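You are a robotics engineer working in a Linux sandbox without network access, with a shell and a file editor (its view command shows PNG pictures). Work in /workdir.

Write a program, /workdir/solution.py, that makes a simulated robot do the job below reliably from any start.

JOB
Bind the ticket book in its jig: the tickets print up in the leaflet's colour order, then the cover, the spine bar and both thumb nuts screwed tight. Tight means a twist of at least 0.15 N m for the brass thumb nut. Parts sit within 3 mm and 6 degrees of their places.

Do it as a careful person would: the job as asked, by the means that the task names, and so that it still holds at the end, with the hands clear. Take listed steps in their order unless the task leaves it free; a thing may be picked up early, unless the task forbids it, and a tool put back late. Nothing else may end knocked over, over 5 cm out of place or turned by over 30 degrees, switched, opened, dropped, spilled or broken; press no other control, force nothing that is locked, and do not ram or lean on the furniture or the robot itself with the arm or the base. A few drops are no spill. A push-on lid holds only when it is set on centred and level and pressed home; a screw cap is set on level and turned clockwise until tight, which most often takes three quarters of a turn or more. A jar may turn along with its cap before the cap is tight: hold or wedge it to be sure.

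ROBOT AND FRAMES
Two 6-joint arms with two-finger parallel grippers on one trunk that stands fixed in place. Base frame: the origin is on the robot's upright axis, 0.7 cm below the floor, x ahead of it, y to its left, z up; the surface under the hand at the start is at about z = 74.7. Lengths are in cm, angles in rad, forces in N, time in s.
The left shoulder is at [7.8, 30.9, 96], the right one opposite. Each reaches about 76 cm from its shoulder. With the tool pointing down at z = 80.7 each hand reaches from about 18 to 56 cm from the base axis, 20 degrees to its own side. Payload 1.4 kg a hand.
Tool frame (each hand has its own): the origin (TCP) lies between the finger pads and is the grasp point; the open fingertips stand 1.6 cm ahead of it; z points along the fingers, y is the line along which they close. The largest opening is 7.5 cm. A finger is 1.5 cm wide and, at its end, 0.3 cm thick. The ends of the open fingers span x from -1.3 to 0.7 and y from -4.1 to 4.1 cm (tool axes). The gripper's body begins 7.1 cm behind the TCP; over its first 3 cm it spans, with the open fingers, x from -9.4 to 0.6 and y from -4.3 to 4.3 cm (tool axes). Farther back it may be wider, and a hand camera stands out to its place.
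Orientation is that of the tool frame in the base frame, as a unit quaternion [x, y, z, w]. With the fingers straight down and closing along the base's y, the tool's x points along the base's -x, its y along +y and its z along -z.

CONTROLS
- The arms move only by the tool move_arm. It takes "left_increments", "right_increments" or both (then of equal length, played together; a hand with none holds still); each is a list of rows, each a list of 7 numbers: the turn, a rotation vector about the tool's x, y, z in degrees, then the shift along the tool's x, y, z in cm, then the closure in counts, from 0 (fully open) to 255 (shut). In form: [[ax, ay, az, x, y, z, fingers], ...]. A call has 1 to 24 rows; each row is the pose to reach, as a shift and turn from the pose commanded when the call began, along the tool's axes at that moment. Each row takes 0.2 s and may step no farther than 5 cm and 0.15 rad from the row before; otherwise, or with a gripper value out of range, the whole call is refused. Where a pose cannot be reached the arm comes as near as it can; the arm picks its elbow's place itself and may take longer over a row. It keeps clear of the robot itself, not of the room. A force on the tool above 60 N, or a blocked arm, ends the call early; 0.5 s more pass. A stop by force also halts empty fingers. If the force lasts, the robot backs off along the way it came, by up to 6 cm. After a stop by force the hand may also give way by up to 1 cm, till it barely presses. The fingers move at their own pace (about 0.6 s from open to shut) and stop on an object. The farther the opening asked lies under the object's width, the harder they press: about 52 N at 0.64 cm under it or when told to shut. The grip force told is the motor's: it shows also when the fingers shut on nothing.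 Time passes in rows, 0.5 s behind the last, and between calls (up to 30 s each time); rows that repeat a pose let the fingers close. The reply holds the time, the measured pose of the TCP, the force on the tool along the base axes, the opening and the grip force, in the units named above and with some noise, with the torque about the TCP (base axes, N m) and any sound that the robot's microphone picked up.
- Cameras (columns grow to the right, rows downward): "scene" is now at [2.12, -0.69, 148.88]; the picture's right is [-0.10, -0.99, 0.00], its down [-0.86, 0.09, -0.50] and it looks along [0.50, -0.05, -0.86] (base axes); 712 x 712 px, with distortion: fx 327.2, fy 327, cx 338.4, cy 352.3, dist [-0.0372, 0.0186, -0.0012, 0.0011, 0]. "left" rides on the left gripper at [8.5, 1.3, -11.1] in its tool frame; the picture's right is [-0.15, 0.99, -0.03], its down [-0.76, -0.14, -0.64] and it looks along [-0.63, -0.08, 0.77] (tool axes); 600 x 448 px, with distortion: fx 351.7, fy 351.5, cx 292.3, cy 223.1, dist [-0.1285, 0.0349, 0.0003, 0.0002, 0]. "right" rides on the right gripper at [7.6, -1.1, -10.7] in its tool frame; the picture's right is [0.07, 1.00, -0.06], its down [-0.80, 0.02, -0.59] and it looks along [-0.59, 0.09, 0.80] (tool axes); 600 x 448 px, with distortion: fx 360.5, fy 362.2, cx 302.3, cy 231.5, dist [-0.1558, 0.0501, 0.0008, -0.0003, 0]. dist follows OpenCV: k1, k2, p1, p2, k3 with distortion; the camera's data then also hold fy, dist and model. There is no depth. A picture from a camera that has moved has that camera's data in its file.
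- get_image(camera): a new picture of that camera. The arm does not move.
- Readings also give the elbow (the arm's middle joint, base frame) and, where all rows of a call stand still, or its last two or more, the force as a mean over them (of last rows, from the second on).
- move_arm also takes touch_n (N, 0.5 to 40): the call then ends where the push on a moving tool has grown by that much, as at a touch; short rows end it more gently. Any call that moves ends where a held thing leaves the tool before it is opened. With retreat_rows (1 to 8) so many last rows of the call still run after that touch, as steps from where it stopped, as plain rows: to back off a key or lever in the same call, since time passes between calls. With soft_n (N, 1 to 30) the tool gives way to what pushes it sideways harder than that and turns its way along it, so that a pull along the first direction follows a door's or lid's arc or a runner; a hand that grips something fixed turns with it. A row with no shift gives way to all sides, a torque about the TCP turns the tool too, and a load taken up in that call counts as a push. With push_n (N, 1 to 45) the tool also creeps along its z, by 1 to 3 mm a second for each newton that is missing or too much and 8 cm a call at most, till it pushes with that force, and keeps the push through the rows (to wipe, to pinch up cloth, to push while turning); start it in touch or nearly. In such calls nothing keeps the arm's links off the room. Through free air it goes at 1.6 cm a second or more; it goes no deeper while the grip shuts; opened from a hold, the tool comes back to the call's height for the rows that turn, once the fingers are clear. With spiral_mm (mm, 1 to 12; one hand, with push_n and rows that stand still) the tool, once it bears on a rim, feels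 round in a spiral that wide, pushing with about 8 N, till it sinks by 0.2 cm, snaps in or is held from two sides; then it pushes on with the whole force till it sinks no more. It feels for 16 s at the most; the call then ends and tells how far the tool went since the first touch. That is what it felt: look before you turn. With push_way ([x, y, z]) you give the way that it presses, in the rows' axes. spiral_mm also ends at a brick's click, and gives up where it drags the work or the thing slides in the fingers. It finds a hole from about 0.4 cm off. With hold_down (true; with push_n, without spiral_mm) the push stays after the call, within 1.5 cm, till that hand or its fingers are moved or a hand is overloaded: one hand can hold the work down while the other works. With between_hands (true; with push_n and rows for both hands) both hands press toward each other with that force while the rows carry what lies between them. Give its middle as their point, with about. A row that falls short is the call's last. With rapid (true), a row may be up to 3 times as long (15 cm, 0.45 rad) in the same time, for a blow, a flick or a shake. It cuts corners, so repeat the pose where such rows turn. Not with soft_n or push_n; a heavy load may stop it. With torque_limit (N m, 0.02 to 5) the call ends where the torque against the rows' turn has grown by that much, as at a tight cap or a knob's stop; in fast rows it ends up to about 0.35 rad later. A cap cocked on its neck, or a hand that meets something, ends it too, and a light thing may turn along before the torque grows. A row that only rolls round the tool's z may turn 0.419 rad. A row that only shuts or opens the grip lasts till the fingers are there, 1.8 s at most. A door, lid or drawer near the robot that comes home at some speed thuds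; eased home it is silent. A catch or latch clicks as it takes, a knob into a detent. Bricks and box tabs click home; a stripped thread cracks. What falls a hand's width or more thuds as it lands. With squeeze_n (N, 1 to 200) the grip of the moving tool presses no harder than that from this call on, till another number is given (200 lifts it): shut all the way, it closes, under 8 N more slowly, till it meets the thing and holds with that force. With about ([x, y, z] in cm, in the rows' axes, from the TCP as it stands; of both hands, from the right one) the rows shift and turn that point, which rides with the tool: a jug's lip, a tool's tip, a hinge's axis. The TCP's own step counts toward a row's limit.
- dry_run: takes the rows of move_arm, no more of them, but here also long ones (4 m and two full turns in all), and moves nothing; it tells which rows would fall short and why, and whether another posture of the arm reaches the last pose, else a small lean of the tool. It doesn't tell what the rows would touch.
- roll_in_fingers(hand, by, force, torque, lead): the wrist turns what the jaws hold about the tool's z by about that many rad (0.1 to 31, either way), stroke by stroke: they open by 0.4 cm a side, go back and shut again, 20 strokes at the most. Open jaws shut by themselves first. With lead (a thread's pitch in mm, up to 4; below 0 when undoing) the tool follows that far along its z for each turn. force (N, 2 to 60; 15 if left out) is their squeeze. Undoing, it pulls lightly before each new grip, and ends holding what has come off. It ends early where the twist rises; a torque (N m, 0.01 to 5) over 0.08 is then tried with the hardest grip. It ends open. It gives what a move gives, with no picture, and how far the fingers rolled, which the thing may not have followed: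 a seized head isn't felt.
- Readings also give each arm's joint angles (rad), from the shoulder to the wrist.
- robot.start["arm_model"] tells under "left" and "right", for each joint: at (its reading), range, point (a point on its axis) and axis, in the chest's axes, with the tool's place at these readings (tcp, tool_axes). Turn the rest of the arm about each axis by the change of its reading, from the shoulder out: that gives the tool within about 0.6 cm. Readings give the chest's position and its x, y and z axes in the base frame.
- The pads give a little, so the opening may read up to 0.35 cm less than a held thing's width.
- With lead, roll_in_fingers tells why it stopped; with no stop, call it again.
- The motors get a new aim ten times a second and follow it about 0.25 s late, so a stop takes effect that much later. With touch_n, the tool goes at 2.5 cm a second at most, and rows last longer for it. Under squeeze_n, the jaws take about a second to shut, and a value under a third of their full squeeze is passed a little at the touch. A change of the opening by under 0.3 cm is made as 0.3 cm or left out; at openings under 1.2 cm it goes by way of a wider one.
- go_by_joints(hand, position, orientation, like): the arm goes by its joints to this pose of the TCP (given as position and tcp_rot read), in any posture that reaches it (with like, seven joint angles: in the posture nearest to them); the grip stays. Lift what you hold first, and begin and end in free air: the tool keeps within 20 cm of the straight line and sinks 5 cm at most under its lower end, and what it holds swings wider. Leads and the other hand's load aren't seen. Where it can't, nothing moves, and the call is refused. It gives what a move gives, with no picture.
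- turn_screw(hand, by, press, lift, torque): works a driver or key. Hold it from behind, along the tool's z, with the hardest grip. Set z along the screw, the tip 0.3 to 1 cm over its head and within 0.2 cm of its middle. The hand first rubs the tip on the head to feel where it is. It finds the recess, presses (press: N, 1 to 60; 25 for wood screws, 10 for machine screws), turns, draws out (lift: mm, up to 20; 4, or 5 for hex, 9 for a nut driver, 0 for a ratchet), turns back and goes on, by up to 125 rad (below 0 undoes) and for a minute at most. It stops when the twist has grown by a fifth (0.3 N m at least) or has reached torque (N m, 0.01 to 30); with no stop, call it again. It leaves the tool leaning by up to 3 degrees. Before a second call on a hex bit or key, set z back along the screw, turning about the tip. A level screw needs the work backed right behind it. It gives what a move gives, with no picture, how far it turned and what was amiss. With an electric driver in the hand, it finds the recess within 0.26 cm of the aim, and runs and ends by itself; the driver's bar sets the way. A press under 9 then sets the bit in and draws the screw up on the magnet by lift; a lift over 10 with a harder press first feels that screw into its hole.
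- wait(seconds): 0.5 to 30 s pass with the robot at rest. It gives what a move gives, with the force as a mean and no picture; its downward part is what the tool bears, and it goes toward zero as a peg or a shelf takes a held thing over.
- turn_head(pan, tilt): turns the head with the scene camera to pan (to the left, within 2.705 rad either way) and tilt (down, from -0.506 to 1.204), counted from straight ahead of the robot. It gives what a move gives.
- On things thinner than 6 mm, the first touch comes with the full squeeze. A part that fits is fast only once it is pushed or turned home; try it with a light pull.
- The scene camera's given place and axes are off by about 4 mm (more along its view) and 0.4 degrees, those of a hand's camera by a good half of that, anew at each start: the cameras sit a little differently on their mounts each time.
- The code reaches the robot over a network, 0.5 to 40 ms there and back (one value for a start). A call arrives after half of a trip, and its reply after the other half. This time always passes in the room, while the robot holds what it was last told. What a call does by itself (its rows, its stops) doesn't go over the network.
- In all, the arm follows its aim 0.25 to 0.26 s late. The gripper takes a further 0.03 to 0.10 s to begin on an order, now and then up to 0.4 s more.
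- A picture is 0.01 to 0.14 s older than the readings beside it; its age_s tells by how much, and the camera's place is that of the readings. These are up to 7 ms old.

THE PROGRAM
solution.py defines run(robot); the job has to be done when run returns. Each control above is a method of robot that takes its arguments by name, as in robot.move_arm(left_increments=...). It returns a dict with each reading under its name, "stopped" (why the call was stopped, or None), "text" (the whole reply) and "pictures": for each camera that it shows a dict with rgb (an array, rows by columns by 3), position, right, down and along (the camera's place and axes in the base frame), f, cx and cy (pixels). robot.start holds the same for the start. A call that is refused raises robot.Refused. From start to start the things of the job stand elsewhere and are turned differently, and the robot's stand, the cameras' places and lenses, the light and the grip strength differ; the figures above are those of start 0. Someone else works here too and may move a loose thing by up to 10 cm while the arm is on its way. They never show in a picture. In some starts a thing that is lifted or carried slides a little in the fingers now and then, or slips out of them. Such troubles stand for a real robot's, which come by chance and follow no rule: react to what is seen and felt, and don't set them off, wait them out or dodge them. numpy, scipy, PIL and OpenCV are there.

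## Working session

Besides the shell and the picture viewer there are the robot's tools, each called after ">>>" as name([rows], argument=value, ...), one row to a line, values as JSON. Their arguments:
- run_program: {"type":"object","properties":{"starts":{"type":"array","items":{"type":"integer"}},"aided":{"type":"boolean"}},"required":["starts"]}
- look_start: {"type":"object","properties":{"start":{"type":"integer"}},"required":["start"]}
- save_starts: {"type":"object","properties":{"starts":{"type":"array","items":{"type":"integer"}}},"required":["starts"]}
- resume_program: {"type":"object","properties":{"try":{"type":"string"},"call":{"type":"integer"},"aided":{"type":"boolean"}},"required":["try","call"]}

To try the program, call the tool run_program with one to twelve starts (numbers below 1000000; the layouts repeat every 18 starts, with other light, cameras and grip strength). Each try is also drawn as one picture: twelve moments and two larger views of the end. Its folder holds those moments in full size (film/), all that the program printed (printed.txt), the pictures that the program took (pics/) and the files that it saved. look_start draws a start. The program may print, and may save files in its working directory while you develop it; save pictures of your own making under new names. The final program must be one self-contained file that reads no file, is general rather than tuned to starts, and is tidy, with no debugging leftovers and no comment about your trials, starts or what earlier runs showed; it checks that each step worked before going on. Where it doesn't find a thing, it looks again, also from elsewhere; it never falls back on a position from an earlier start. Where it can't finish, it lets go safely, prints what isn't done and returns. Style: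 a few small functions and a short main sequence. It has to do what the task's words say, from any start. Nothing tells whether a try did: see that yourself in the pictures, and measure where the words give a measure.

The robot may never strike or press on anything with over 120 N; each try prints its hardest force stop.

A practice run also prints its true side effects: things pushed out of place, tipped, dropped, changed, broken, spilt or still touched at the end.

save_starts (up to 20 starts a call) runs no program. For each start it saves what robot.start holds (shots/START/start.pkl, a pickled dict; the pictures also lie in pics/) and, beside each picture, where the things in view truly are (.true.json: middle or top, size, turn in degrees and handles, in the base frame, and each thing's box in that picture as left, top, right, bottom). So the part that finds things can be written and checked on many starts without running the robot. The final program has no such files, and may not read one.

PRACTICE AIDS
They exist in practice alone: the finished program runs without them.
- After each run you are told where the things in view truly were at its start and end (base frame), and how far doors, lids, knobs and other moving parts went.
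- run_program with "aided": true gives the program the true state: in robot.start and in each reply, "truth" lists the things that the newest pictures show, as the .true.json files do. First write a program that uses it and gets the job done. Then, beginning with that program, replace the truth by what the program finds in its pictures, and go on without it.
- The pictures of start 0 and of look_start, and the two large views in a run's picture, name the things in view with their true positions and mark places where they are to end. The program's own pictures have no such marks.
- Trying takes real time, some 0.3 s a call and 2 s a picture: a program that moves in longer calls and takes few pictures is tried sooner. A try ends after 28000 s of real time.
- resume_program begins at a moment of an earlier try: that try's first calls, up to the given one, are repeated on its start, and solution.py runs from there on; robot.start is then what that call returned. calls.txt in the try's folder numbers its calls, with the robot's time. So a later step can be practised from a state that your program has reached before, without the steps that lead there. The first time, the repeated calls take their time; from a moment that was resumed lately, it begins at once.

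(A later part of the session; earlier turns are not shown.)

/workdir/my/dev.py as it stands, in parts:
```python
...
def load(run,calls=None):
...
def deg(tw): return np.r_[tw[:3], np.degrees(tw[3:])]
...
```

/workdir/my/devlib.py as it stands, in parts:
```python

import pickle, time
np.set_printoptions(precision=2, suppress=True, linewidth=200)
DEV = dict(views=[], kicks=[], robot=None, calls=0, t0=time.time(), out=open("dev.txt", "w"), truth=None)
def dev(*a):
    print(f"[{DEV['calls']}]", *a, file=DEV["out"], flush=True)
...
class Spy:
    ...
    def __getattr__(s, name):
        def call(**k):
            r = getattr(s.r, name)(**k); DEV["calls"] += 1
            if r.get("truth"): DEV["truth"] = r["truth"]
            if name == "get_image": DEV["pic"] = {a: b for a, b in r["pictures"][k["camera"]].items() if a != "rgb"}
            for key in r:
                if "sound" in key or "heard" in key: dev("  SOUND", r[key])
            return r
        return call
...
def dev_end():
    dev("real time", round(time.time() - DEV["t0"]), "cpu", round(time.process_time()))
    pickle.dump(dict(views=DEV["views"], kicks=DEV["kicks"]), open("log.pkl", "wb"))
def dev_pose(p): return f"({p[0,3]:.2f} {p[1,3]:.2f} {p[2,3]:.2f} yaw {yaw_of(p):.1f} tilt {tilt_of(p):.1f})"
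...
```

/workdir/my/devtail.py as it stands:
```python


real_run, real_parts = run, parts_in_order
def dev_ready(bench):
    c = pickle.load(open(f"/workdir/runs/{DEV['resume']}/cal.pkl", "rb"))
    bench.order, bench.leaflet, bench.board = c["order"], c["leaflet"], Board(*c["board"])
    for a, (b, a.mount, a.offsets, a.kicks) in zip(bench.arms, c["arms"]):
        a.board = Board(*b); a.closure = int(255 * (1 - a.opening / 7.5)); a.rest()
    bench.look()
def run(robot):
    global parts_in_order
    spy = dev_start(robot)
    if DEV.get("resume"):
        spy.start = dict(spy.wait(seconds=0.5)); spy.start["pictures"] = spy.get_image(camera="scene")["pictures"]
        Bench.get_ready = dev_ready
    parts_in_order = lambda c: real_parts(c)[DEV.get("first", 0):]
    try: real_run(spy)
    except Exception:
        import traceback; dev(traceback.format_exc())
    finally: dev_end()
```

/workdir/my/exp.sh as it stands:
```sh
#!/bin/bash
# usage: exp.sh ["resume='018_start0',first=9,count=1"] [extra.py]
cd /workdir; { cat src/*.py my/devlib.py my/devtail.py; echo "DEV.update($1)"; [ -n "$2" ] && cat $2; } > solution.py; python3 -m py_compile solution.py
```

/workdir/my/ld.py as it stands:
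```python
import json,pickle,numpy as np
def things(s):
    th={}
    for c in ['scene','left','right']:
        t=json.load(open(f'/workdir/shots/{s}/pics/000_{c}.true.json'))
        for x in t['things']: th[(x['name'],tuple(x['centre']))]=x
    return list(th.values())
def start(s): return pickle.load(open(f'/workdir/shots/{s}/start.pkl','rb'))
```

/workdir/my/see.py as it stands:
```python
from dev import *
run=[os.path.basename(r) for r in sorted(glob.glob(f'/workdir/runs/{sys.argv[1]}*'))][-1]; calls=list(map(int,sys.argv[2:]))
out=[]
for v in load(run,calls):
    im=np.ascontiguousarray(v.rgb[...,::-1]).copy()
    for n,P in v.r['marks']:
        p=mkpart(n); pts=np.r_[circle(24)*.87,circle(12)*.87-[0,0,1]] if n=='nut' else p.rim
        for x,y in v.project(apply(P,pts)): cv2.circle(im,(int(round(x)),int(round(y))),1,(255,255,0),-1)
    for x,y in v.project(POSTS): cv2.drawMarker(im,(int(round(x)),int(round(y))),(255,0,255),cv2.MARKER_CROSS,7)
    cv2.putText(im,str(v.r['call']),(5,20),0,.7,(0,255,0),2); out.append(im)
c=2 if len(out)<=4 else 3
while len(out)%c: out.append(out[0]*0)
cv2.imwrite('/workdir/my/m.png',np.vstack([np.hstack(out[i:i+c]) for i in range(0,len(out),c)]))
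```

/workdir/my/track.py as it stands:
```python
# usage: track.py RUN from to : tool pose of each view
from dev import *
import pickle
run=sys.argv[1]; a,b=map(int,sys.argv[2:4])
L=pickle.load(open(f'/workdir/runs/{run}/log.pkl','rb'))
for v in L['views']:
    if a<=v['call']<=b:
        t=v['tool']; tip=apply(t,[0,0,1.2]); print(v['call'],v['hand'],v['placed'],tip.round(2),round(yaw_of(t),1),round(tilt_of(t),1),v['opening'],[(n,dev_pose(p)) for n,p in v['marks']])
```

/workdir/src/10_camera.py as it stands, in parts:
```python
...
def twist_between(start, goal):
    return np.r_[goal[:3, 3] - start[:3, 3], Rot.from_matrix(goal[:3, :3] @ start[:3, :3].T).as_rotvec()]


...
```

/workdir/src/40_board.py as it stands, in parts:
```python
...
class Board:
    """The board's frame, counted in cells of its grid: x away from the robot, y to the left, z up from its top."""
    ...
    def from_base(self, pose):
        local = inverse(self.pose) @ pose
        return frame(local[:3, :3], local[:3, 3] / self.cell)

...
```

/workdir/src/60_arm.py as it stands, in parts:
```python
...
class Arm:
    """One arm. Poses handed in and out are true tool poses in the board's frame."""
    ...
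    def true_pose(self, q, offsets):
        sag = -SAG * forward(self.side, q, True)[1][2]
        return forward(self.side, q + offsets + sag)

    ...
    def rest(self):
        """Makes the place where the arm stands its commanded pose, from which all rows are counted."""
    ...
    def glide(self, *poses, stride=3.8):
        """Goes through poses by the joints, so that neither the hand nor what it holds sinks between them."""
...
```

```bash
cd /workdir; grep -vE "sighted" runs/023_start3/dev.txt | cut -c1-150 | sed -n 1,42p; cd my; python3 see.py 023_start3 $(python3 track.py 023_start3 135 151 | tail -2 | cut -d' ' -f1 | tr '\n' ' '); python3 track.py 023_start3 125 160
```

```text
[3] leaflet [73.7   2.12 74.66 -9.91 37.44] 0.93 [0.64 0.62 0.06 0.31 0.1  0.87 0.64]
[35] calibrated [52.94  4.74 74.69 -1.04] 0.9492 [5, 5] rms 0.96 2.5
[35] == STEP 0 red t 22.6 41.6 real 48
[38]   measured red [0.84 0.59 1.05 0.95 1.44 1.44 1.44 1.44 0.56 0.52] (6.89 -31.10 0.81 yaw 165.0 tilt 7.8) True
[38] plan red 9.1 right (-90, -19, 0, 0, 0) from (6.89 -31.10 0.81 yaw 165.0 tilt 7.8) to (-7.00 0.00 0.20 yaw 120.0 tilt 0.0)
[41]   SHIFTED [ 0.06 -0.01  0.19 -1.38 -7.66  0.39]
[50]   gripped 4.88 [-0.21 -0.03 -0.11 -0.33  0.43  0.34]
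[51]     held (6.72 -31.05 1.00 yaw 165.7 tilt 0.0) 1.0 moved [-0.19  0.1   0.01  0.    0.    0.47] 4.88
[56]   set down (-7.05 -0.01 1.11 yaw 120.0 tilt 0.7) for (-7.00 0.00 1.02 yaw 120.0 tilt 0.0)
[61] plan red 1.8 left (90, 25, 0, 0, 0) from (-7.02 -0.06 0.20 yaw 119.9 tilt 0.0) to True
[71]   gripped 4.85 [ 0.23 -0.3   0.05 -0.73 -0.61 -0.3 ]
[72]     held (-6.82 -0.37 0.20 yaw 119.8 tilt 0.0) 1.0 moved [ 0.15 -0.34 -0.06  0.    0.   -0.12] 4.85
[94]     aim 6 [ 0.19 -0.01  0.44 -0.03 -0.42  0.19] [0.04 0.03 0.02]
[96]     depth -0.04 (5.02 0.02 4.34 yaw 0.2 tilt 1.9) [-4.4, 0.0, 0.3]
[98]     depth 0.13 (4.97 0.04 4.17 yaw 0.2 tilt 1.8) [4.4, -1.2, 0.5]
[107]     aim 4 [ 0.1  -0.03  0.27 -0.08 -0.05  0.17] [0.02 0.01 0.02]
[109]     depth 0.71 (4.80 0.04 3.62 yaw 0.2 tilt 1.1) [-3.9, 0.7, -0.3]
[109]   LANDED 1 [0. 0. 0.]
[110]   lowered 2.68 (4.84 -0.04 1.67 yaw 0.1 tilt 1.5) [-2.0, -0.6, 0.4]
[113]   seated? (4.90 0.06 1.31 yaw -0.0 tilt 0.5) 0.91 home (5.00 0.00 1.30 yaw -0.0 tilt 0.0)
[113] == STEP 1 orange t 138.7 80.1 real 207
[118] plan orange 8.5 right (90, -31, -1.6, 0, 0) from (7.72 -15.46 1.00 yaw -12.5 tilt 0.0) to (-7.00 0.00 0.20 yaw -0.0 tilt 0.0)
[128]   gripped 4.86 [ 0.03  0.07  0.01 -0.37 -0.27  0.07]
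[129]     held (7.71 -15.49 1.00 yaw -12.7 tilt 0.0) 1.0 moved [ 0.   -0.02  0.01 -0.   -0.   -0.09] 4.86
[134]   set down (-6.97 0.03 1.00 yaw 0.1 tilt 0.9) for (-7.00 0.00 0.91 yaw -0.0 tilt 0.0)
[140] plan orange 1.8 left (90, 25, 0, 0, 0) from (-6.89 -0.01 0.20 yaw -0.0 tilt 0.0) to True
[150]   gripped 3.09 [ 0.29 -0.14  0.23 -1.01 -0.69  0.53]
[150] TROUBLE the orange isn't between the fingers
[156] plan orange 1.8 left (90, 25, 0, 0, 0) from (-5.15 -0.17 0.20 yaw -0.3 tilt 0.0) to True
[167]   UNSETTLED [-0.21  0.1  -0.82  0.23  0.9   0.16]
[176]   UNSETTLED [-0.24  0.15 -0.83  0.26  0.93  0.12]
[185]   UNSETTLED [-0.3   0.1  -0.92  0.34  0.99  0.1 ]
[187]   gripped 0.0 [ 0.5  -0.17  0.98 -0.53 -1.5  -0.07]
[187] TROUBLE the orange isn't between the fingers
[193] plan orange 1.8 left (90, 25, 0, 0, 0) from (-5.15 -0.16 0.20 yaw -0.3 tilt 0.0) to True
[204]   UNSETTLED [-0.28  0.13 -0.93  0.28  1.06  0.11]
[213]   UNSETTLED [-0.36  0.15 -1.    0.36  1.03  0.08]
[222]   UNSETTLED [-0.33  0.17 -1.04  0.42  1.05  0.12]
[224]   gripped 0.0 [ 0.5  -0.23  1.1  -0.53 -1.48 -0.15]
[224] TROUBLE the orange isn't between the fingers
[230] plan orange 1.8 left (90, 25, 0, 0, 0) from (-5.15 -0.17 0.20 yaw -0.3 tilt 0.0) to True
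[241]   UNSETTLED [-0.27  0.16 -1.01  0.29  0.97  0.26]
127 right True [  7.41 -17.01   0.96] 77.5 30.8 6.86 [('orange', '(7.71 -15.48 1.00 yaw -12.5 tilt 0.0)')]
129 right True [  7.37 -17.03   0.91] 77.5 30.7 4.86 [('orange', '(7.71 -15.49 1.00 yaw -12.7 tilt 0.0)')]
132 right True [-7.02 -1.42  3.92] 90.7 31.1 4.86 [('orange', '(-7.04 0.17 4.00 yaw 0.6 tilt 0.2)')]
140 left True [-7.53  1.23  8.2 ] -31.9 9.8 7.5 [('orange', '(-6.89 -0.01 0.20 yaw -0.0 tilt 0.0)')]
143 left True [-6.96 -0.29  4.29] 89.3 24.4 6.9 [('orange', '(-6.89 -0.02 0.20 yaw 0.0 tilt 0.0)')]
145 left True [-6.96 -0.18  2.18] 89.9 24.8 6.9 [('orange', '(-6.88 -0.02 0.20 yaw 0.0 tilt 0.0)')]
148 left True [-6.84 -0.19  0.77] 90.6 25.3 6.9 [('orange', '(-6.88 -0.02 0.20 yaw 0.0 tilt 0.0)')]
156 left True [-6.71  0.95 11.48] -29.7 11.8 7.5 [('orange', '(-5.15 -0.17 0.20 yaw -0.3 tilt 0.0)')]
159 left True [-4.97 -0.84  5.37] 88.4 25.1 6.9 [('orange', '(-5.15 -0.17 0.20 yaw -0.3 tilt 0.0)')]
```

View /workdir/my/m.png

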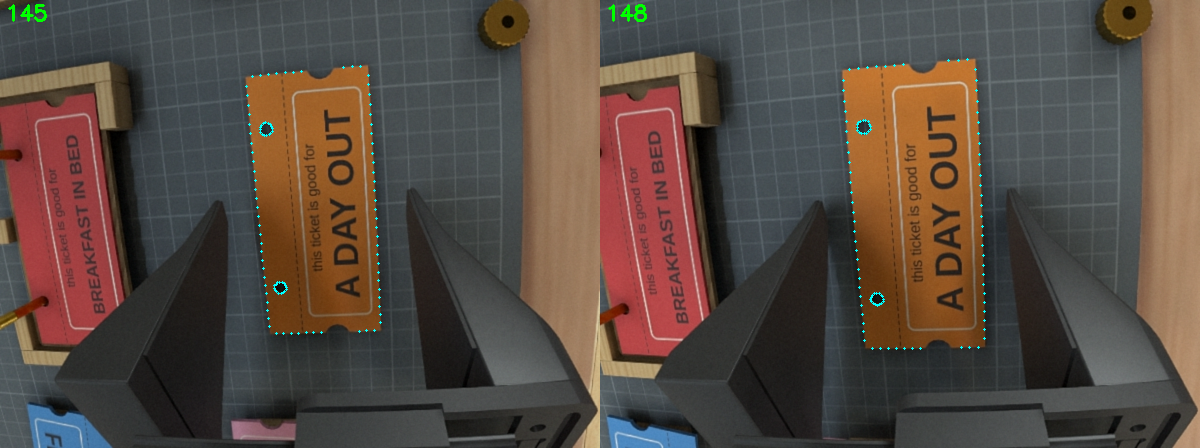

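```bash
cd /workdir; python3 - <<'E'
import pickle,numpy as np
np.set_printoptions(precision=2,suppress=True,linewidth=200)
def show(s,*rs):
    L=pickle.load(open(f'/workdir/runs/023_start{s}/log.pkl','rb')); print('start',s)
    for v in L['views']:
        if any(a<=v['call']<=b for a,b in rs): print(v['call'],v['hand'],v['placed'],v['q'],v['tool'][:3,3])
show(3,(60,72),(140,170))
show(9,(828,846))
show(6,(1170,1204))
E
tail -8 runs/023_start9/dev.txt | cut -c1-150; grep -E "^\[(11[6-9]|12[0-4])" runs/023_start6/dev.txt | cut -c1-170
```

```text
start 3
61 left True [-0.57  0.83 -0.37 -0.68 -0.02  0.  ] [-7.92  1.04  9.54]
64 left True [-0.81  0.79  0.04 -1.02  0.39 -1.83] [-6.96  0.14  5.2 ]
66 left True [-0.82  0.84  0.04 -1.05  0.4  -1.83] [-7.51 -0.12  3.07]
68 left True [-0.82  0.87  0.04 -1.08  0.41 -1.83] [-7.36 -0.17  1.91]
72 left True [-0.82  0.87  0.05 -1.11  0.41 -1.84] [-7.01 -0.49  1.9 ]
140 left True [-0.56  0.82 -0.35 -0.7  -0.02 -0.  ] [-7.7   1.34  9.39]
143 left True [-0.35  0.77  0.09 -1.07 -0.41  1.93] [-6.97  0.21  5.38]
145 left True [-0.35  0.82  0.09 -1.11 -0.42  1.94] [-6.96  0.33  3.27]
148 left True [-0.35  0.85  0.11 -1.17 -0.43  1.95] [-6.85  0.33  1.86]
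156 left True [-0.56  0.79 -0.42 -0.63 -0.03  0.02] [-6.92  1.08 12.65]
159 left True [-0.35  0.81 -0.03 -1.   -0.43  1.91] [-4.99 -0.34  6.46]
168 left True [-0.34  0.86 -0.01 -1.06 -0.43  1.92] [-4.92  0.03  3.89]
start 9
835 right True [ 0.6   1.01 -0.73 -0.31  0.21  1.47] [ 7.29 -3.6   9.41]
start 6
1174 left True [-0.7   1.17 -0.89 -0.56  0.7   1.22] [ 6.08 -4.34  6.68]
1184 left False [-0.7   1.19 -0.91 -0.55  0.7   1.23] [ 6.04 -4.35  6.29]
1191 left True [-0.52  0.92 -0.58 -0.71 -0.03 -0.04] [ 3.32 -0.22  9.12]
1194 left True [-0.69  1.17 -0.94 -0.52  0.68  1.21] [ 6.48 -4.13  8.07]
1204 left True [-0.52  0.93 -0.61 -0.7  -0.03 -0.03] [ 3.54 -0.43  9.25]
[793]   turned (6.84 3.43 4.73 yaw 156.9 tilt 0.8) 1.6 [-1.1, -1.0, 0.1] [0.04, -0.06, 0.1]
[800]   turned (6.86 3.47 4.75 yaw 156.8 tilt 0.9) 1.56 [-1.5, -0.2, 0.6] [0.04, -0.03, 0.06]
[808]   turned (6.82 3.36 4.76 yaw 157.3 tilt 1.2) 1.52 [2.8, -2.3, 1.2] [0.02, 0.09, 0.12]
[815] stopped stopped in row 5 (left hand): the torque grew by the amount asked; the commanded pose is now the measured one [0.3, 0.1, 1.2] [0.06, -0.
[816]   turned (6.86 3.47 4.80 yaw -64.2 tilt 0.4) 1.6 [-0.2, -0.9, 1.1] [0.07, -0.07, -0.01]
[828]   turned (6.89 3.57 4.77 yaw -44.2 tilt 0.1) 1.48 [-0.2, -1.0, 0.7] [0.01, 0.01, 0.38]
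[843]   UNSETTLED [-0.27 -0.52 -0.94 -0.45  0.71 -0.37]
[846] real time 3523 cpu 68
[1163]   turned (7.04 -3.35 4.89 yaw 170.1 tilt 1.0) 1.52 [-8.2, 2.3, -1.3] [0.03, -0.08, 0.12]
[1167]   view NOT placed None
[1170]   turned (7.20 -3.62 4.80 yaw 170.2 tilt 1.0) 1.52 [4.6, -1.8, 1.0] [0.03, 0.03, 0.21]
[1178] stopped stopped in row 4 (left hand): the torque grew by the amount asked; the commanded pose is now the measured one [-6.1, 6.1, -0.1] [-0.11, -0.01, -0.12]
[1179]   turned (6.71 -3.43 4.92 yaw -76.2 tilt 1.2) 1.52 [-1.4, 1.3, -0.7] [-0.09, -0.04, 0.03]
[1184]   view NOT placed None
[1188] TROUBLE the nut isn't on its post
[1191]   seated? (6.89 -3.55 4.55 yaw -0.0 tilt 0.0) 0.79 home (6.90 -3.60 4.55 yaw -0.0 tilt 0.0)
[1201] TROUBLE the nut isn't on its post
[1204]   seated? (6.88 -3.52 4.55 yaw -0.0 tilt 0.0) 0.82 home (6.90 -3.60 4.55 yaw -0.0 tilt 0.0)
[1212] stopped stopped in row 4 (left hand): the held thing left the tool; the commanded pose is now the measured one [0.3, -1.2, 0.3] [0.03, -0.01, -0.02]
[1213]   turned (6.72 -3.78 4.77 yaw -79.8 tilt 0.3) 0.0 [-0.1, -0.3, 0.0] [0.02, -0.04, 0.01]
[1218]   view NOT placed None
[1226]   UNSETTLED [-0.06  0.01 -0.12  0.34 -0.12 -0.08]
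[1228]   turned (6.85 -3.37 4.74 yaw -62.1 tilt 0.8) 1.61 [2.7, -2.0, -0.5] [0.02, -0.04, 0.09]
[1229] stopped stopped in row 13 (left hand): the torque grew by the amount asked; the commanded pose is now the measured one [6.1, -1.1, 1.4] [0.05, 0.11, -0.11]
[1230]   turned (8.17 -2.59 4.95 yaw -130.9 tilt 1.5) 0.0 [-1.5, 1.0, -1.0] [-0.02, -0.05, 0.07]
[1235]   view NOT placed None
[1243]   turned (6.86 -3.43 4.74 yaw -60.7 tilt 1.1) 1.55 [5.1, -7.5, 2.2] [-0.13, 0.03, 0.45]
[1246] == STEP 10 nut t 1484.5 1120.2 real 3952
```

```bash
cd /workdir; python3 - <<'E'
import re
s=open('my/devlib.py').read()
s=s.replace('''            for key in r:
                if "sound" in key or "heard" in key: dev("  SOUND", r[key])
''','''            odd = [l for l in r.get("text", "").split("\\n") if l.strip() and not re.match(r"(left|right)_|time:|chest|head pan|truth", l)]
            if odd and name != "get_image" and not r.get("stopped"): dev("  TEXT", name, " / ".join(odd)[:300])
            if DEV.get("trace") and name != "get_image":
                DEV.setdefault("traces", []).append((DEV["calls"], name, k, {a: b for a, b in r.items() if a != "pictures"}))
''').replace("import pickle, time","import pickle, time, re").replace('kicks=DEV["kicks"])','kicks=DEV["kicks"], traces=DEV.get("traces"))')
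open('my/devlib.py','w').write(s)
E
cat > my/x1.py <<'E'
MOST_MOVES = 3
_play = Arm.play
def play(self, path, **o):
    r = _play(self, path, **o)
    dev("   play", self.hand, len(path), "cmd-q", ((path[-1] - self.q) * 1000).round(0), self.q)
    return r
Arm.play = play
E
my/exp.sh "resume='023_start3',first=1,count=1,trace=1" my/x1.py
```

```text
(no output)
```

>>> resume_program(try="023_start3", call=113)

```text
start 3: the program ran to its end; ended at 229 s after 72 calls; force stops 0; side effects: none; picture: runs/024_start3/film.png
truly, at the start (base frame, cm): red gift ticket middle [58.5, -25.8, 75.3], turned 73.0 degrees; orange gift ticket middle [59.8, -11.0, 75.3], turned -104.0 degrees; yellow gift ticket middle [48.2, -25.2, 75.3], turned 95.0 degrees; green gift ticket middle [61.3, 32.8, 75.3], turned 99.0 degrees; blue gift ticket middle [61.1, 18.9, 75.3], turned 80.0 degrees; purple gift ticket middle [49.7, 33.1, 75.3], turned -125.0 degrees; pink gift ticket middle [49.2, 19.5, 75.3], turned 86.0 degrees; ticket book cover middle [48.6, -11.1, 75.3], turned -79.0 degrees; spine bar middle [54.9, 21.6, 74.8], turned 102.0 degrees; brass thumb nut middle [41.8, -19.7, 74.9], turned -132.0 degrees; brass thumb nut middle [38.4, -2.3, 74.9], turned -165.0 degrees; grey project board middle [52.9, 4.0, 74.7], turned -92.0 degrees; ticket book back middle [57.7, 3.8, 76.8], turned -92.0 degrees
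truly, at the end (base frame, cm): red gift ticket middle [57.7, 3.9, 75.5], turned -92.0 degrees; orange gift ticket middle [57.8, 3.9, 75.7], turned -92.0 degrees; yellow gift ticket middle [48.2, -25.2, 75.3], turned 95.0 degrees; green gift ticket middle [61.3, 32.8, 75.3], turned 99.0 degrees; blue gift ticket middle [61.1, 18.9, 75.3], turned 80.0 degrees; pink gift ticket middle [49.2, 19.5, 75.3], turned 86.0 degrees; ticket book cover middle [48.6, -11.1, 75.3], turned -79.0 degrees; spine bar middle [54.9, 21.6, 74.8], turned 102.0 degrees; brass thumb nut middle [41.8, -19.7, 74.9], turned -132.0 degrees; brass thumb nut middle [38.4, -2.3, 74.9], turned -165.0 degrees; ticket book back middle [57.7, 3.9, 76.8], turned -92.0 degrees; grey project board middle [52.9, 4.0, 74.7], turned -92.0 degrees; ticket book leaflet middle [84.4, -0.1, 86.7], turned -101.0 degrees
```

```bash
cd /workdir; d=$(ls -d runs/024*); grep -v sighted $d/dev.txt | cut -c1-220 | head -90
```

```text
[5]   TEXT move_arm left joints allow a turn about the tool's z of: [1.745, -2.618]
[5]    play left 17 cmd-q [  3. -14.   8.  -5.  14. -11.] [ 0.41 -0.11  0.46 -0.39 -0.02 -0.4 ]
[6] == STEP 1 orange t 145.4 141.4 real 136
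[8]   TEXT move_arm right joints allow a turn about the tool's z of: [2.269, -2.094]
[9]   TEXT move_arm right joints allow a turn about the tool's z of: [2.094, -2.094]
[9]    play right 15 cmd-q [  2.  18. -13. -18.  -7.  -8.] [ 0.36  1.08 -0.79 -0.61 -0.03 -0.03]
[10] plan orange 8.4 right (90, -31, -1.6, 0, 0) from (7.73 -15.46 1.00 yaw -12.5 tilt 0.0) to (-7.00 0.00 0.20 yaw -0.0 tilt 0.0)
[11]   TEXT move_arm right joints allow a turn about the tool's z of: [2.094, -2.094]
[12]   TEXT move_arm right joints allow a turn about the tool's z of: [0.175, -1.047]
[12]    play right 11 cmd-q [ -6.  24.   8. -20.  17.  16.] [ 0.25  1.22 -0.92 -0.56  0.42  0.97]
[14]   TEXT move_arm right joints allow a turn about the tool's z of: [0.349, -1.047]
[14]    play right 9 cmd-q [ -3.  13. -12.  -1.   2.   2.] [ 0.25  1.22 -0.84 -0.64  0.43  0.99]
[15]   TEXT move_arm right joints allow a turn about the tool's z of: [0.349, -1.047]
[15]    play right 2 cmd-q [-1.  0. 11. -6.  0.  0.] [ 0.25  1.22 -0.84 -0.66  0.43  0.99]
[16]   TEXT move_arm right joints allow a turn about the tool's z of: [0.349, -1.047]
[16]    play right 2 cmd-q [-0.  1. 10. -6. -0. -0.] [ 0.25  1.22 -0.84 -0.66  0.43  0.99]
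[17]   TEXT move_arm right joints allow a turn about the tool's z of: [0.524, -1.047]
[17]    play right 2 cmd-q [ -1.   2. -13.   6.   1.   0.] [ 0.25  1.22 -0.81 -0.67  0.43  0.99]
[19]   TEXT move_arm right joints allow a turn about the tool's z of: [0.524, -1.047]
[19]    play right 4 cmd-q [-2.  4.  5. -8.  5.  1.] [ 0.25  1.24 -0.84 -0.67  0.43  0.99]
[20]   TEXT move_arm right joints allow a turn about the tool's z of: [0.524, -1.047]
[20]    play right 2 cmd-q [ -1.   3. -11.   6.   1.   0.] [ 0.25  1.24 -0.81 -0.69  0.43  0.99]
[21]   TEXT move_arm right joints allow a turn about the tool's z of: [0.524, -1.047]
[21]    play right 2 cmd-q [-1. -0.  3. -0.  1. -0.] [ 0.25  1.24 -0.82 -0.69  0.43  0.99]
[23]   TEXT move_arm right joints allow a turn about the tool's z of: [0.524, -1.047]
[23]    play right 2 cmd-q [-1. -1. -2. -0.  0. -0.] [ 0.25  1.24 -0.82 -0.69  0.43  0.99]
[24]   TEXT move_arm right joints allow a turn about the tool's z of: [0.524, -1.047]
[24]   gripped 4.86 [-0.08  0.06 -0.11 -0.73 -0.12 -0.01]
[25]     held (7.65 -15.47 1.00 yaw -13.0 tilt 0.1) 0.99 moved [-0.06  0.09 -0.01  0.   -0.   -0.47] 4.86
[26]   TEXT move_arm right joints allow a turn about the tool's z of: [0.349, -1.047]
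[26]    play right 8 cmd-q [ -0. -13.  -6.   4.   0.  -0.] [ 0.25  1.22 -0.87 -0.6   0.43  0.99]
[27]   TEXT move_arm right joints allow a turn about the tool's z of: [2.967, -1.222]
[27]    play right 11 cmd-q [ -5.  17.  20. -26.  -8.  -6.] [ 0.62  0.91 -0.31 -0.94  0.39  0.85]
[29]   TEXT move_arm right joints allow a turn about the tool's z of: [2.967, -1.222]
[29]    play right 10 cmd-q [-4. 11. -7. -2. -5. -0.] [ 0.62  0.96 -0.28 -1.01  0.39  0.84]
[30]   TEXT move_arm right joints allow a turn about the tool's z of: [2.967, -1.222]
[30]    play right 2 cmd-q [-1.  2.  8. -8.  1.  0.] [ 0.62  0.96 -0.27 -1.03  0.37  0.84]
[31]   TEXT move_arm right joints allow a turn about the tool's z of: [2.967, -1.222]
[31]    play right 2 cmd-q [ -1.  -0.  10. -10.  -0.   0.] [ 0.62  0.96 -0.27 -1.03  0.37  0.84]
[32]   TEXT move_arm right joints allow a turn about the tool's z of: [2.967, -1.222]
[32]    play right 2 cmd-q [-1.  0.  9. -8.  1. -1.] [ 0.62  0.96 -0.27 -1.03  0.37  0.84]
[32]   set down (-6.98 0.18 1.23 yaw 0.2 tilt 1.2) for (-7.00 0.00 1.00 yaw -0.0 tilt 0.0)
[33]   TEXT move_arm right joints allow a turn about the tool's z of: [2.967, -1.222]
[34]   TEXT move_arm right joints allow a turn about the tool's z of: [2.967, -1.222]
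[34]    play right 8 cmd-q [  2. -16.  -3.   7.  -2.  -1.] [ 0.62  0.92 -0.3  -0.96  0.38  0.84]
[35]   TEXT move_arm right joints allow a turn about the tool's z of: [2.269, -2.094]
[35]    play right 17 cmd-q [-12.  -9.  16.   7. -11.  -6.] [-0.15 -0.16  0.47 -0.3  -0.02  0.13]
[36]   TEXT move_arm left joints allow a turn about the tool's z of: [1.745, -2.618]
[37]   TEXT move_arm left joints allow a turn about the tool's z of: [2.094, -2.094]
[37]    play left 15 cmd-q [ -1.  19. -17. -10.  11.  12.] [-0.56  0.82 -0.35 -0.69 -0.02 -0.01]
[38] plan orange 1.8 left (90, 25, 0, 0, 0) from (-6.83 0.09 0.20 yaw -0.0 tilt 0.0) to True
[39]   TEXT move_arm left joints allow a turn about the tool's z of: [2.094, -2.094]
[40]   TEXT move_arm left joints allow a turn about the tool's z of: [4.014, 0.0]
[40]    play left 21 cmd-q [  5.  16.  14. -24. -17.  13.] [-0.35  0.78  0.07 -1.06 -0.41  1.92]
[42]   TEXT move_arm left joints allow a turn about the tool's z of: [4.014, 0.0]
[42]    play left 7 cmd-q [ 2.  6. -3. -5. -5.  1.] [-0.35  0.82  0.09 -1.11 -0.42  1.93]
[44]   TEXT move_arm left joints allow a turn about the tool's z of: [4.014, 0.0]
[44]    play left 5 cmd-q [  1.   3.   0. -14.  -4.   2.] [-0.35  0.85  0.09 -1.14 -0.42  1.93]
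[45]   TEXT move_arm left joints allow a turn about the tool's z of: [4.014, 0.0]
[45]    play left 2 cmd-q [ 1.  1. -0. -3.  0. -0.] [-0.35  0.85  0.09 -1.14 -0.42  1.93]
[47]   TEXT move_arm left joints allow a turn about the tool's z of: [4.014, 0.0]
[47]    play left 2 cmd-q [  1.  16.  -1. -13.   0.  -1.] [-0.35  0.85  0.09 -1.15 -0.42  1.93]
[48]   TEXT move_arm left joints allow a turn about the tool's z of: [4.014, 0.0]
[48]   gripped 4.84 [ 0.11  0.05 -0.    0.12 -0.28  0.02]
[49]     held (-6.68 0.08 0.20 yaw 0.2 tilt 0.2) 0.96 moved [ 0.15  0.05 -0.1  -0.   -0.    0.28] 4.84
[50]   TEXT move_arm left joints allow a turn about the tool's z of: [4.014, 0.0]
[50]    play left 8 cmd-q [  1. -11.  -6.   4.   0.   1.] [-0.35  0.79  0.09 -1.08 -0.42  1.93]
[51]   TEXT move_arm left joints allow a turn about the tool's z of: [0.175, -0.175]
[51]    play left 7 cmd-q [  5.  16.  20.  -2.  -4. -10.] [-0.29  1.19 -0.87 -0.57 -0.42  1.87]
[53]   TEXT move_arm left joints allow a turn about the tool's z of: [0.349, -0.175]
[53]    play left 8 cmd-q [  2. -12.   8.  -8.  -3.  -1.] [-0.28  1.22 -0.82 -0.61 -0.42  1.86]
[54]   TEXT move_arm left joints allow a turn about the tool's z of: [0.349, -0.175]
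[54]    play left 2 cmd-q [-0. -0.  5. -2.  0.  0.] [-0.28  1.22 -0.84 -0.59 -0.42  1.86]
[55]   TEXT move_arm left joints allow a turn about the tool's z of: [0.349, -0.175]
[55]    play left 2 cmd-q [-1. -0. -1. -2.  3. -1.] [-0.28  1.22 -0.84 -0.58 -0.42  1.86]
[57]   TEXT move_arm left joints allow a turn about the tool's z of: [0.349, -0.175]
[57]    play left 2 cmd-q [-0.  0.  0. -1.  1.  1.] [-0.28  1.22 -0.84 -0.59 -0.42  1.86]
[59]   TEXT move_arm left joints allow a turn about the tool's z of: [0.349, -0.175]
[59]    play left 2 cmd-q [ 1.  0.  0.  5.  0. -1.] [-0.28  1.22 -0.84 -0.6  -0.42  1.86]
[61]   TEXT move_arm left joints allow a turn about the tool's z of: [0.349, -0.175]
[61]    play left 2 cmd-q [-1. -0.  0. -5. -0.  1.] [-0.28  1.22 -0.84 -0.59 -0.42  1.86]
[63]   TEXT move_arm left joints allow a turn about the tool's z of: [0.349, -0.175]
[63]    play left 2 cmd-q [ 1.  0.  0. -1. -0. -1.] [-0.28  1.22 -0.84 -0.59 -0.42  1.86]
[64]     aim 5 [ 0.07 -0.02  0.37  0.02  0.33 -0.07] [0.03 0.   0.01]
[65]   TEXT move_arm left joints allow a turn about the tool's z of: [0.349, -0.175]
[65]    play left 2 cmd-q [-1.  4.  0.  1.  0.  1.] [-0.28  1.23 -0.84 -0.59 -0.42  1.86]
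[66]     depth 0.3 (4.86 0.03 4.02 yaw -0.1 tilt 1.1) [-2.6, -0.2, 0.5]
[67]   TEXT move_arm left joints allow a turn about the tool's z of: [0.349, -0.175]
[67]    play left 2 cmd-q [ 0.  1. -1.  1. -0. -1.] [-0.28  1.24 -0.84 -0.59 -0.42  1.86]
[68]     held (4.77 0.07 3.74 yaw -0.2 tilt 2.7) 0.79 moved [-0.    0.02  0.07 -2.69 -0.29 -0.09] 4.84
```

```bash
cd /workdir; sed -i 's/r"(left|right)_|time:/r"(left|right)[_ ]|time:/' my/devlib.py
cd my; cat > t30.py <<'E'
from dev import *
for f in sorted(glob.glob('/workdir/runs/023*/log.pkl')):
    L=pickle.load(open(f,'rb'))['views']; R=[]; out=[]; last={}
    for v in L:
        if not v['placed']: continue
        a=Arm.__new__(Arm); a.side=1 if v['hand']=='left' else -1
        r=deg(twist_between(Board(*v['board']).from_base(a.true_pose(v['q'],v['offsets'])),v['tool'])); R.append(r)
        d=r-last.get(v['hand'],0*r); last[v['hand']]=r
        if abs(d[:3]).max()>0.45 or abs(d[3:]).max()>1.5: out.append(f"   {v['call']} {v['hand']} res {r} dip {np.degrees(np.arcsin(-v['pose'][2,2])):.0f} h {v['pose'][2,3]:.0f}")
    R=np.array(R); print(f.split('/')[-2],len(R),'rms',np.sqrt((R**2).mean(0)),'max',abs(R).max(0)); print('\n'.join(out[:8]))
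E
python3 t30.py
```

```text
023_start1 486 rms [0.14 0.15 0.08 0.28 0.15 0.12] max [0.5  0.37 0.24 0.78 0.62 0.53]
   113 left res [-0.41 -0.13  0.05  0.25 -0.2  -0.29] dip 41 h 17
   198 left res [-0.43 -0.11  0.06  0.28 -0.2  -0.27] dip 42 h 17
   1011 left res [ 0.25 -0.02 -0.2  -0.18 -0.1   0.13] dip 30 h 16
   1033 left res [-0.5  -0.22 -0.08  0.1   0.11 -0.34] dip 38 h 14
023_start11 337 rms [0.1  0.11 0.09 0.27 0.14 0.14] max [0.33 0.5  0.26 0.86 0.69 0.73]
   159 left res [ 0.33  0.16 -0.17  0.86  0.01  0.16] dip 62 h 18
   301 left res [-0.25  0.21 -0.26 -0.19  0.63  0.44] dip 62 h 17
   384 right res [ 0.1  -0.2  -0.02 -0.35 -0.15 -0.15] dip 41 h 18
023_start2 310 rms [0.15 0.14 0.11 0.24 0.17 0.24] max [0.44 0.46 0.32 0.63 0.52 0.51]
   91 right res [ 0.44  0.14  0.32  0.23 -0.51  0.23] dip 28 h 12
   93 right res [ 0.23 -0.09 -0.16 -0.3  -0.06  0.22] dip 29 h 12
   147 left res [-0.01 -0.39 -0.08 -0.18  0.52 -0.32] dip 51 h 17
023_start3 69 rms [0.18 0.24 0.2  0.23 0.24 0.31] max [0.47 0.74 0.33 0.65 0.37 0.56]
   64 left res [ 0.46  0.74  0.07 -0.14 -0.17 -0.11] dip 79 h 19
   76 left res [-0.08 -0.18  0.09  0.17  0.1  -0.49] dip 78 h 22
023_start4 197 rms [0.1  0.11 0.1  0.34 0.17 0.13] max [0.25 0.25 0.31 0.7  0.46 0.35]

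023_start5 341 rms [0.1  0.16 0.09 0.32 0.13 0.16] max [0.33 0.4  0.4  0.77 0.41 0.36]
   53 left res [ 0.18  0.21 -0.05  0.34 -0.06  0.2 ] dip 34 h 15
023_start6 351 rms [0.15 0.24 0.08 0.23 0.19 0.25] max [0.36 0.49 0.3  0.7  0.84 0.59]
   223 right res [ 0.05  0.3   0.09 -0.3   0.06  0.47] dip 75 h 22
   517 right res [ 0.11  0.33  0.17 -0.15 -0.1   0.39] dip 76 h 21
   913 left res [ 0.2   0.19 -0.16  0.55 -0.34  0.03] dip 25 h 12
023_start7 211 rms [0.22 0.3  0.17 0.32 0.23 0.28] max [1.04 1.11 0.69 0.82 0.79 0.63]
   42 left res [-0.14  0.64 -0.22  0.67  0.1   0.17] dip 48 h 16
   58 left res [-0.02 -0.26 -0.    0.24 -0.09 -0.54] dip 47 h 18
   88 right res [-0.25 -0.42  0.29  0.28 -0.37 -0.33] dip 73 h 22
   109 left res [-0.59  0.38 -0.3   0.44  0.06  0.21] dip 32 h 17
   137 left res [ 0.15 -0.06  0.09  0.11 -0.31 -0.41] dip 60 h 23
   256 left res [ 0.06 -0.22  0.18  0.46 -0.36 -0.47] dip 55 h 21
   340 left res [ 0.13 -0.34  0.01 -0.41 -0.04 -0.22] dip 72 h 23
   355 left res [0.03 0.19 0.05 0.25 0.1  0.03] dip 56 h 20
023_start8 123 rms [0.26 0.19 0.22 0.41 0.33 0.24] max [0.62 0.52 0.59 1.02 0.65 0.64]
   156 right res [ 0.22  0.35 -0.1  -0.39 -0.04  0.47] dip 63 h 19
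   192 right res [ 0.5   0.23  0.1  -0.45 -0.61  0.19] dip 63 h 19
   202 right res [-0.12  0.03  0.25 -0.53 -0.65 -0.12] dip 64 h 22
   300 right res [-0.07 -0.09  0.25 -0.58 -0.64 -0.24] dip 62 h 21
   353 right res [ 0.28  0.35 -0.59 -0.02 -0.04  0.55] dip 30 h 17
023_start9 209 rms [0.14 0.18 0.1  0.42 0.19 0.15] max [0.3  0.53 0.28 1.   0.53 0.37]
   85 left res [ 0.07 -0.26  0.04  0.28 -0.53 -0.29] dip 63 h 21
   185 left res [ 0.14  0.23 -0.05  0.61 -0.04  0.05] dip 32 h 16
   378 left res [ 0.23  0.42 -0.07  0.88 -0.2   0.15] dip 45 h 17
   685 left res [ 0.11  0.04 -0.05  0.38 -0.01  0.15] dip 53 h 21
```

```bash
cd /workdir/my; python3 track.py 023_start6 1160 1240; python3 see.py 023_start6 1167 1184 1194 1218; sed -n 1183,1203p ../runs/023_start6/calls.txt | tr '\n' ';'; cat ../runs/023_start6/printed.txt | tail
```

```text
1167 left False [ 6.96 -3.87  5.58] 34.1 43.8 3.63 []
1174 left True [ 6.77 -3.88  5.81] 34.1 43.6 3.63 []
1184 left False [ 6.73 -3.89  5.41] 34.4 43.4 3.63 []
1191 left True [ 3.64 -0.4   7.98] -32.2 17.9 7.5 [('nut', '(6.89 -3.55 4.55 yaw -0.0 tilt 0.0)')]
1194 left True [ 7.17 -3.69  7.19] 33.9 42.9 3.6 []
1204 left True [ 3.87 -0.62  8.11] -32.0 18.2 7.5 [('nut', '(6.88 -3.52 4.55 yaw -0.0 tilt 0.0)')]
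1207 left True [ 7.07 -3.55  7.14] 34.1 42.8 3.6 []
1218 left False [ 6.91 -3.88  5.37] 34.2 43.5 3.6 []
1235 left False [ 6.76 -3.72  5.4 ] 34.5 43.5 3.6 []
1183 1393.2 s move_arm;1184 1393.2 s get_image;1185 1394.5 s move_arm;1186 1395.5 s move_arm;1187 1396.8 s move_arm;1188 1398.1 s move_arm;1189 1399.4 s move_arm;1190 1402.5 s move_arm;1191 1402.5 s get_image;1192 1406.2 s move_arm;1193 1409.4 s move_arm;1194 1409.4 s get_image;1195 1411.5 s move_arm;1196 1412.5 s move_arm;1197 1413.4 s move_arm;1198 1414.3 s move_arm;1199 1415.2 s move_arm;1200 1416.7 s move_arm;1201 1418.0 s move_arm;1202 1419.8 s move_arm;1203 1422.9 s move_arm;Trying again: the purple can't be lined up with the posts.
Trying again: the nut isn't on its post.
Trying again: the nut isn't on its post.
```

View /workdir/my/m.png

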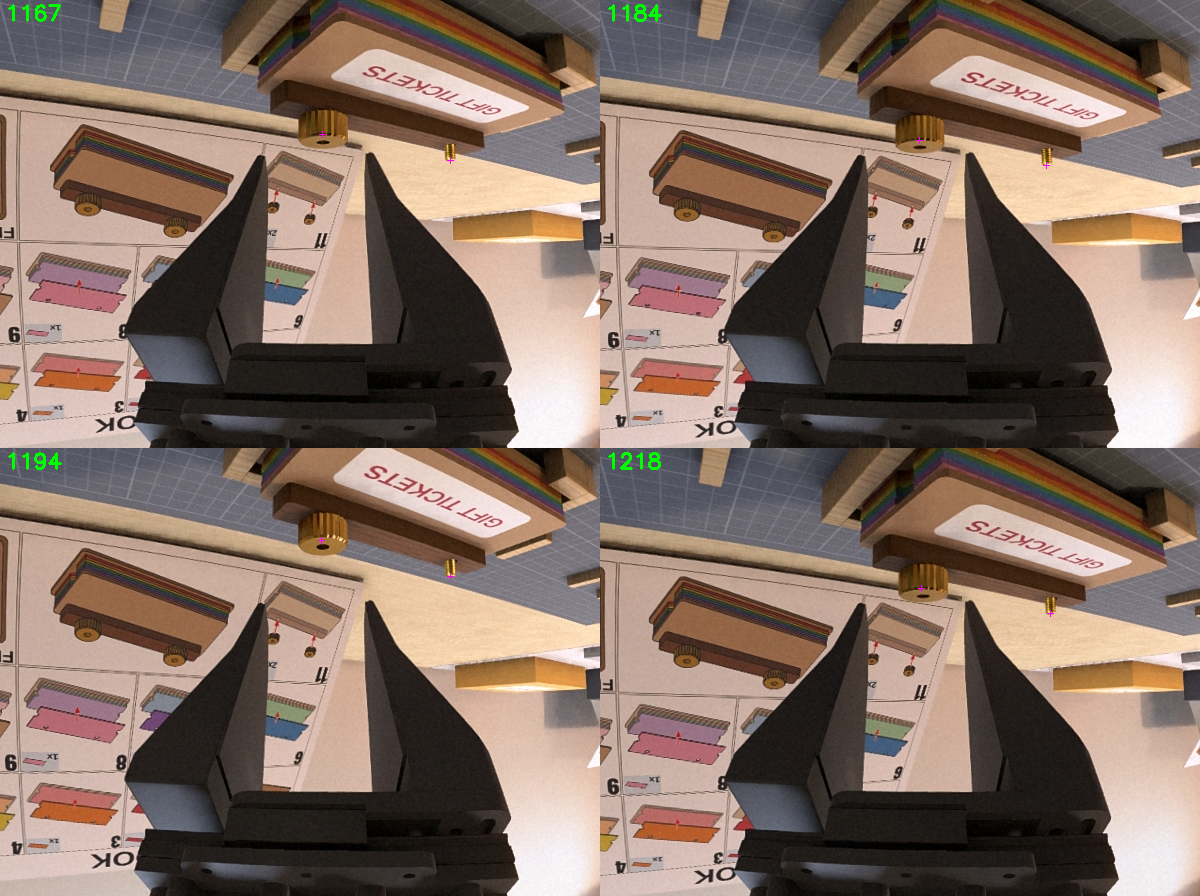

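```bash
cd /workdir; grep -E "^\[(10[0-9]|11[0-5]|4[4-9][0-9])\]" runs/023_start7/dev.txt | cut -c1-190; echo; grep -E "^\[(3[4-5][0-9])\]" runs/023_start8/dev.txt | cut -c1-190; echo;  grep -E "^\[(2[4-9][0-9]|3[01][0-9]|92[0-9])\]" runs/023_start11/dev.txt | cut -c1-190; cd my; python3 see.py 023_start7 $(python3 track.py 023_start7 445 470 | cut -d' ' -f1 | head -6| tr '\n' ' ')
```

```text
[101]   sighted orange 0.97 (-4.75 -29.00 2.10 yaw 10.0 tilt 0.0)
[104]   measured orange [0.5  0.37 0.68 0.62 0.61 0.59 0.67 0.61 0.52 0.48] (-4.83 -28.73 1.00 yaw 11.6 tilt 0.0) 0
[104]   sighted orange 0.65 (-3.75 -33.75 0.70 yaw 10.0 tilt 0.0)
[104]   measured orange [0.61 0.41 0.68 0.59 0.63 0.6  0.59 0.73 0.48 0.52] (-4.11 -33.51 2.13 yaw 11.5 tilt 7.2) 0
[107]   sighted orange 0.4 (24.50 -3.75 2.10 yaw -0.0 tilt 0.0)
[109]   measured orange [0.38 0.72 0.37 0.66 1.11 0.88 0.35 0.56 0.7  0.6 ] (27.54 -4.78 -0.69 yaw 173.2 tilt 13.6) True
[109] TROUBLE no hand can bring the orange to the posts
[110]   resync [   7.37   71.63 -112.13   60.24   -6.15    5.3 ]
[112]   sighted orange 0.28 (24.75 -3.75 2.10 yaw -0.0 tilt 0.0)
[440]   lowered 1.12 (4.99 -0.06 3.68 yaw -0.1 tilt 0.4) [-5.8, 3.7, 0.0]
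[443]   seated? (5.05 0.05 2.67 yaw -0.0 tilt 1.5) 0.89 home (5.00 0.00 2.75 yaw -0.0 tilt 0.0)
[443] == STEP 8 bar t 590.1 407.6 real 872
[448]   sighted bar 0.98 (15.00 10.75 0.70 yaw -0.0 tilt 0.0)
[450] plan bar 4.8 left (90, 15, 0, 0, 0) from (15.21 10.55 0.80 yaw 1.1 tilt 0.0) to True
[453]   view NOT placed 0.8234375
[453]   measured bar [0.57 0.45 0.62 0.5  0.68 0.5  0.65] (14.51 11.98 0.67 yaw -1.1 tilt 30.9) 0
[453] TROUBLE the bar doesn't lie as it did
[456]   sighted bar 0.92 (24.50 -8.25 0.70 yaw -0.0 tilt 0.0)
[458]   measured bar [0.91 0.94 0.83 0.46 1.   0.46 1.01] (24.99 -6.53 -0.66 yaw 85.6 tilt 53.4) True
[458] plan bar 44.6 left (90, 31, 2.5, 10, 16) from (24.99 -6.53 -0.66 yaw 85.6 tilt 53.4) to (-7.00 0.00 0.80 yaw 150.0 tilt 0.0)
[460]   resync [  -5.92   60.04 -110.66   22.49   15.84  -15.37]
[462]   measured bar [0.33 0.03 0.24 0.1  0.25 0.1  0.25] (25.53 -6.07 -0.20 yaw 69.6 tilt 0.0) 0
[462] TROUBLE the bar doesn't lie as it did
[465]   sighted bar 0.99 (15.00 10.50 0.70 yaw -0.0 tilt 0.0)
[467] plan bar 4.8 left (90, 15, 0, 0, 0) from (15.21 10.54 0.80 yaw 1.1 tilt 0.0) to True
[470]   view NOT placed 0.8421875
[470]   measured bar [0.54 0.58 0.34 0.45 0.42 0.45 0.42] (14.53 10.45 0.84 yaw 0.8 tilt 1.6) 0
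[470] TROUBLE the bar doesn't lie as it did
[473]   sighted bar 0.9 (15.00 10.75 0.70 yaw -0.0 tilt 0.0)
[473] plan bar 4.8 left (90, 15, 0, 0, 0) from (15.21 10.54 0.80 yaw 1.1 tilt 0.0) to True
[476]   view NOT placed 0.8409090909090909
[476]   measured bar [0.66 0.5  0.45 0.51 0.45 0.51 0.45] (14.55 10.48 0.80 yaw 1.0 tilt 0.0) 0
[476] TROUBLE the bar doesn't lie as it did
[479]   sighted bar 0.9 (15.00 10.75 0.70 yaw -0.0 tilt 0.0)
[479] plan bar 4.8 left (90, 15, 0, 0, 0) from (15.21 10.54 0.80 yaw 1.0 tilt 0.0) to True
[496]   UNSETTLED [ 0.06 -0.05  0.15  0.8   0.23  0.13]
[497]   gripped 1.28 [-0.11  0.09 -0.15 -0.87 -0.1  -0.1 ]
[498]     held (15.21 10.53 0.80 yaw 1.1 tilt 0.2) 1.0 moved [-0.09 -0.09 -0.06  0.    0.   -0.11] 1.28

[342]     aim 3 [ 0.11  0.04  0.3  -0.82 -0.54  0.23] [0.02 0.02 0.02]
[344]     depth 0.63 (4.90 -0.07 3.73 yaw 0.1 tilt 1.2) [-5.4, -2.1, 0.1]
[344]   LANDED 0 [0. 0. 0.]
[345]   lowered 1.19 (4.99 -0.10 3.40 yaw -0.0 tilt 0.7) [0.5, 2.4, 0.6]
[348]   seated? (4.92 -0.05 2.80 yaw -0.1 tilt 1.4) 0.78 home (5.00 0.00 2.75 yaw -0.0 tilt 0.0)
[348] == STEP 8 bar t 353.6 434.2 real 717
[353]   sighted bar 0.68 (24.50 -2.25 0.70 yaw -0.0 tilt 0.0)
[353]   measured bar [0.59 0.82 1.04 0.39 0.4  0.39 0.33] (24.96 -2.81 -0.75 yaw 5.3 tilt 3.3) True
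[353] TROUBLE no hand can bring the bar to the posts
[355]   sighted bar 0.66 (24.50 -2.25 0.70 yaw -0.0 tilt 0.0)
[355]   measured bar [0.73 1.03 1.16 0.34 0.33 0.34 0.33] (25.93 -4.53 -1.23 yaw 95.2 tilt 45.3) True
[355] TROUBLE no hand can bring the bar to the posts
[357]   sighted bar 0.63 (24.50 -2.50 0.70 yaw -0.0 tilt 0.0)
[357]   measured bar [1.1  1.2  0.98 0.42 0.31 0.42 0.31] (24.29 -1.67 -0.23 yaw 1.5 tilt 0.3) True
[357] TROUBLE no hand can bring the bar to the posts
[359]   sighted bar 0.66 (24.50 -2.25 0.70 yaw -0.0 tilt 0.0)
[359]   measured bar [0.69 1.01 1.09 0.4  0.24 0.4  0.24] (25.45 -2.54 -1.00 yaw 5.8 tilt 3.3) True
[359] TROUBLE no hand can bring the bar to the posts

[245]   gripped 5.04 [ 0.01 -0.04  0.04 -0.61 -0.29 -0.24]
[246]     held (-4.65 16.62 1.00 yaw 16.2 tilt 0.1) 1.0 moved [ 0.    0.02 -0.    0.   -0.   -0.02] 5.04
[253]     aim 1 [ 0.06  0.02  0.26  0.37  0.14 -0.16] [0.03 0.01 0.02]
[255]     depth 0.5 (4.91 -0.02 3.88 yaw -0.2 tilt 0.7) [-0.9, -0.1, 0.3]
[255]   LANDED 0 [0. 0. 0.]
[256]   lowered 1.71 (4.94 0.03 2.84 yaw -0.1 tilt 0.2) [-4.3, -1.5, 0.4]
[259]   seated? (4.97 -0.01 2.16 yaw -0.0 tilt 0.9) 0.92 home (5.00 0.00 2.10 yaw -0.0 tilt 0.0)
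[259] == STEP 5 purple t 328.9 360.1 real 552
[263]   sighted purple 0.93 (7.75 30.50 0.70 yaw 170.0 tilt 0.0)
[263] plan purple 5.6 left (90, 15, 0, -10, 0) from (7.50 30.64 1.00 yaw 166.6 tilt 0.0) to (-7.00 0.00 0.20 yaw 120.0 tilt 0.0)
[273]   gripped 5.38 [ 0.01  0.07  0.07 -0.64  0.01  0.22]
[273] TROUBLE the purple isn't between the fingers
[279]   sighted purple 0.93 (7.25 30.75 0.70 yaw 170.0 tilt 0.0)
[279] plan purple 5.5 left (90, 15, 0, -10, 0) from (7.06 30.78 1.00 yaw 166.4 tilt 0.0) to (-7.00 0.00 0.20 yaw 120.0 tilt 0.0)
[292]   gripped 5.43 [ 0.02  0.02 -0.01 -0.07  0.03 -0.53]
[292] TROUBLE the purple isn't between the fingers
[298]   sighted purple 0.92 (6.75 31.00 0.70 yaw 170.0 tilt 0.0)
[298] plan purple 7.5 left (90, 15, -1.6, 0, 0) from (6.59 30.94 1.00 yaw 166.3 tilt 0.0) to (-7.00 0.00 0.20 yaw 120.0 tilt 0.0)
[315]   gripped 5.06 [-0.01 -0.06 -0.09  0.38 -0.22 -0.32]
[316]     held (6.66 30.91 1.00 yaw 166.0 tilt 0.0) 0.99 moved [-0.02  0.03 -0.03  0.   -0.   -0.24] 5.06
[924]   sighted nut 0.69 (15.50 5.75 0.70 yaw -0.0 tilt 0.0)
[928]   nut flat [15.75  5.78  0.93] 0.84 free (16.14 6.03 0.63 yaw 122.5 tilt 66.0) 0.83
[928] TROUBLE no hand can bring the nut to the posts
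```

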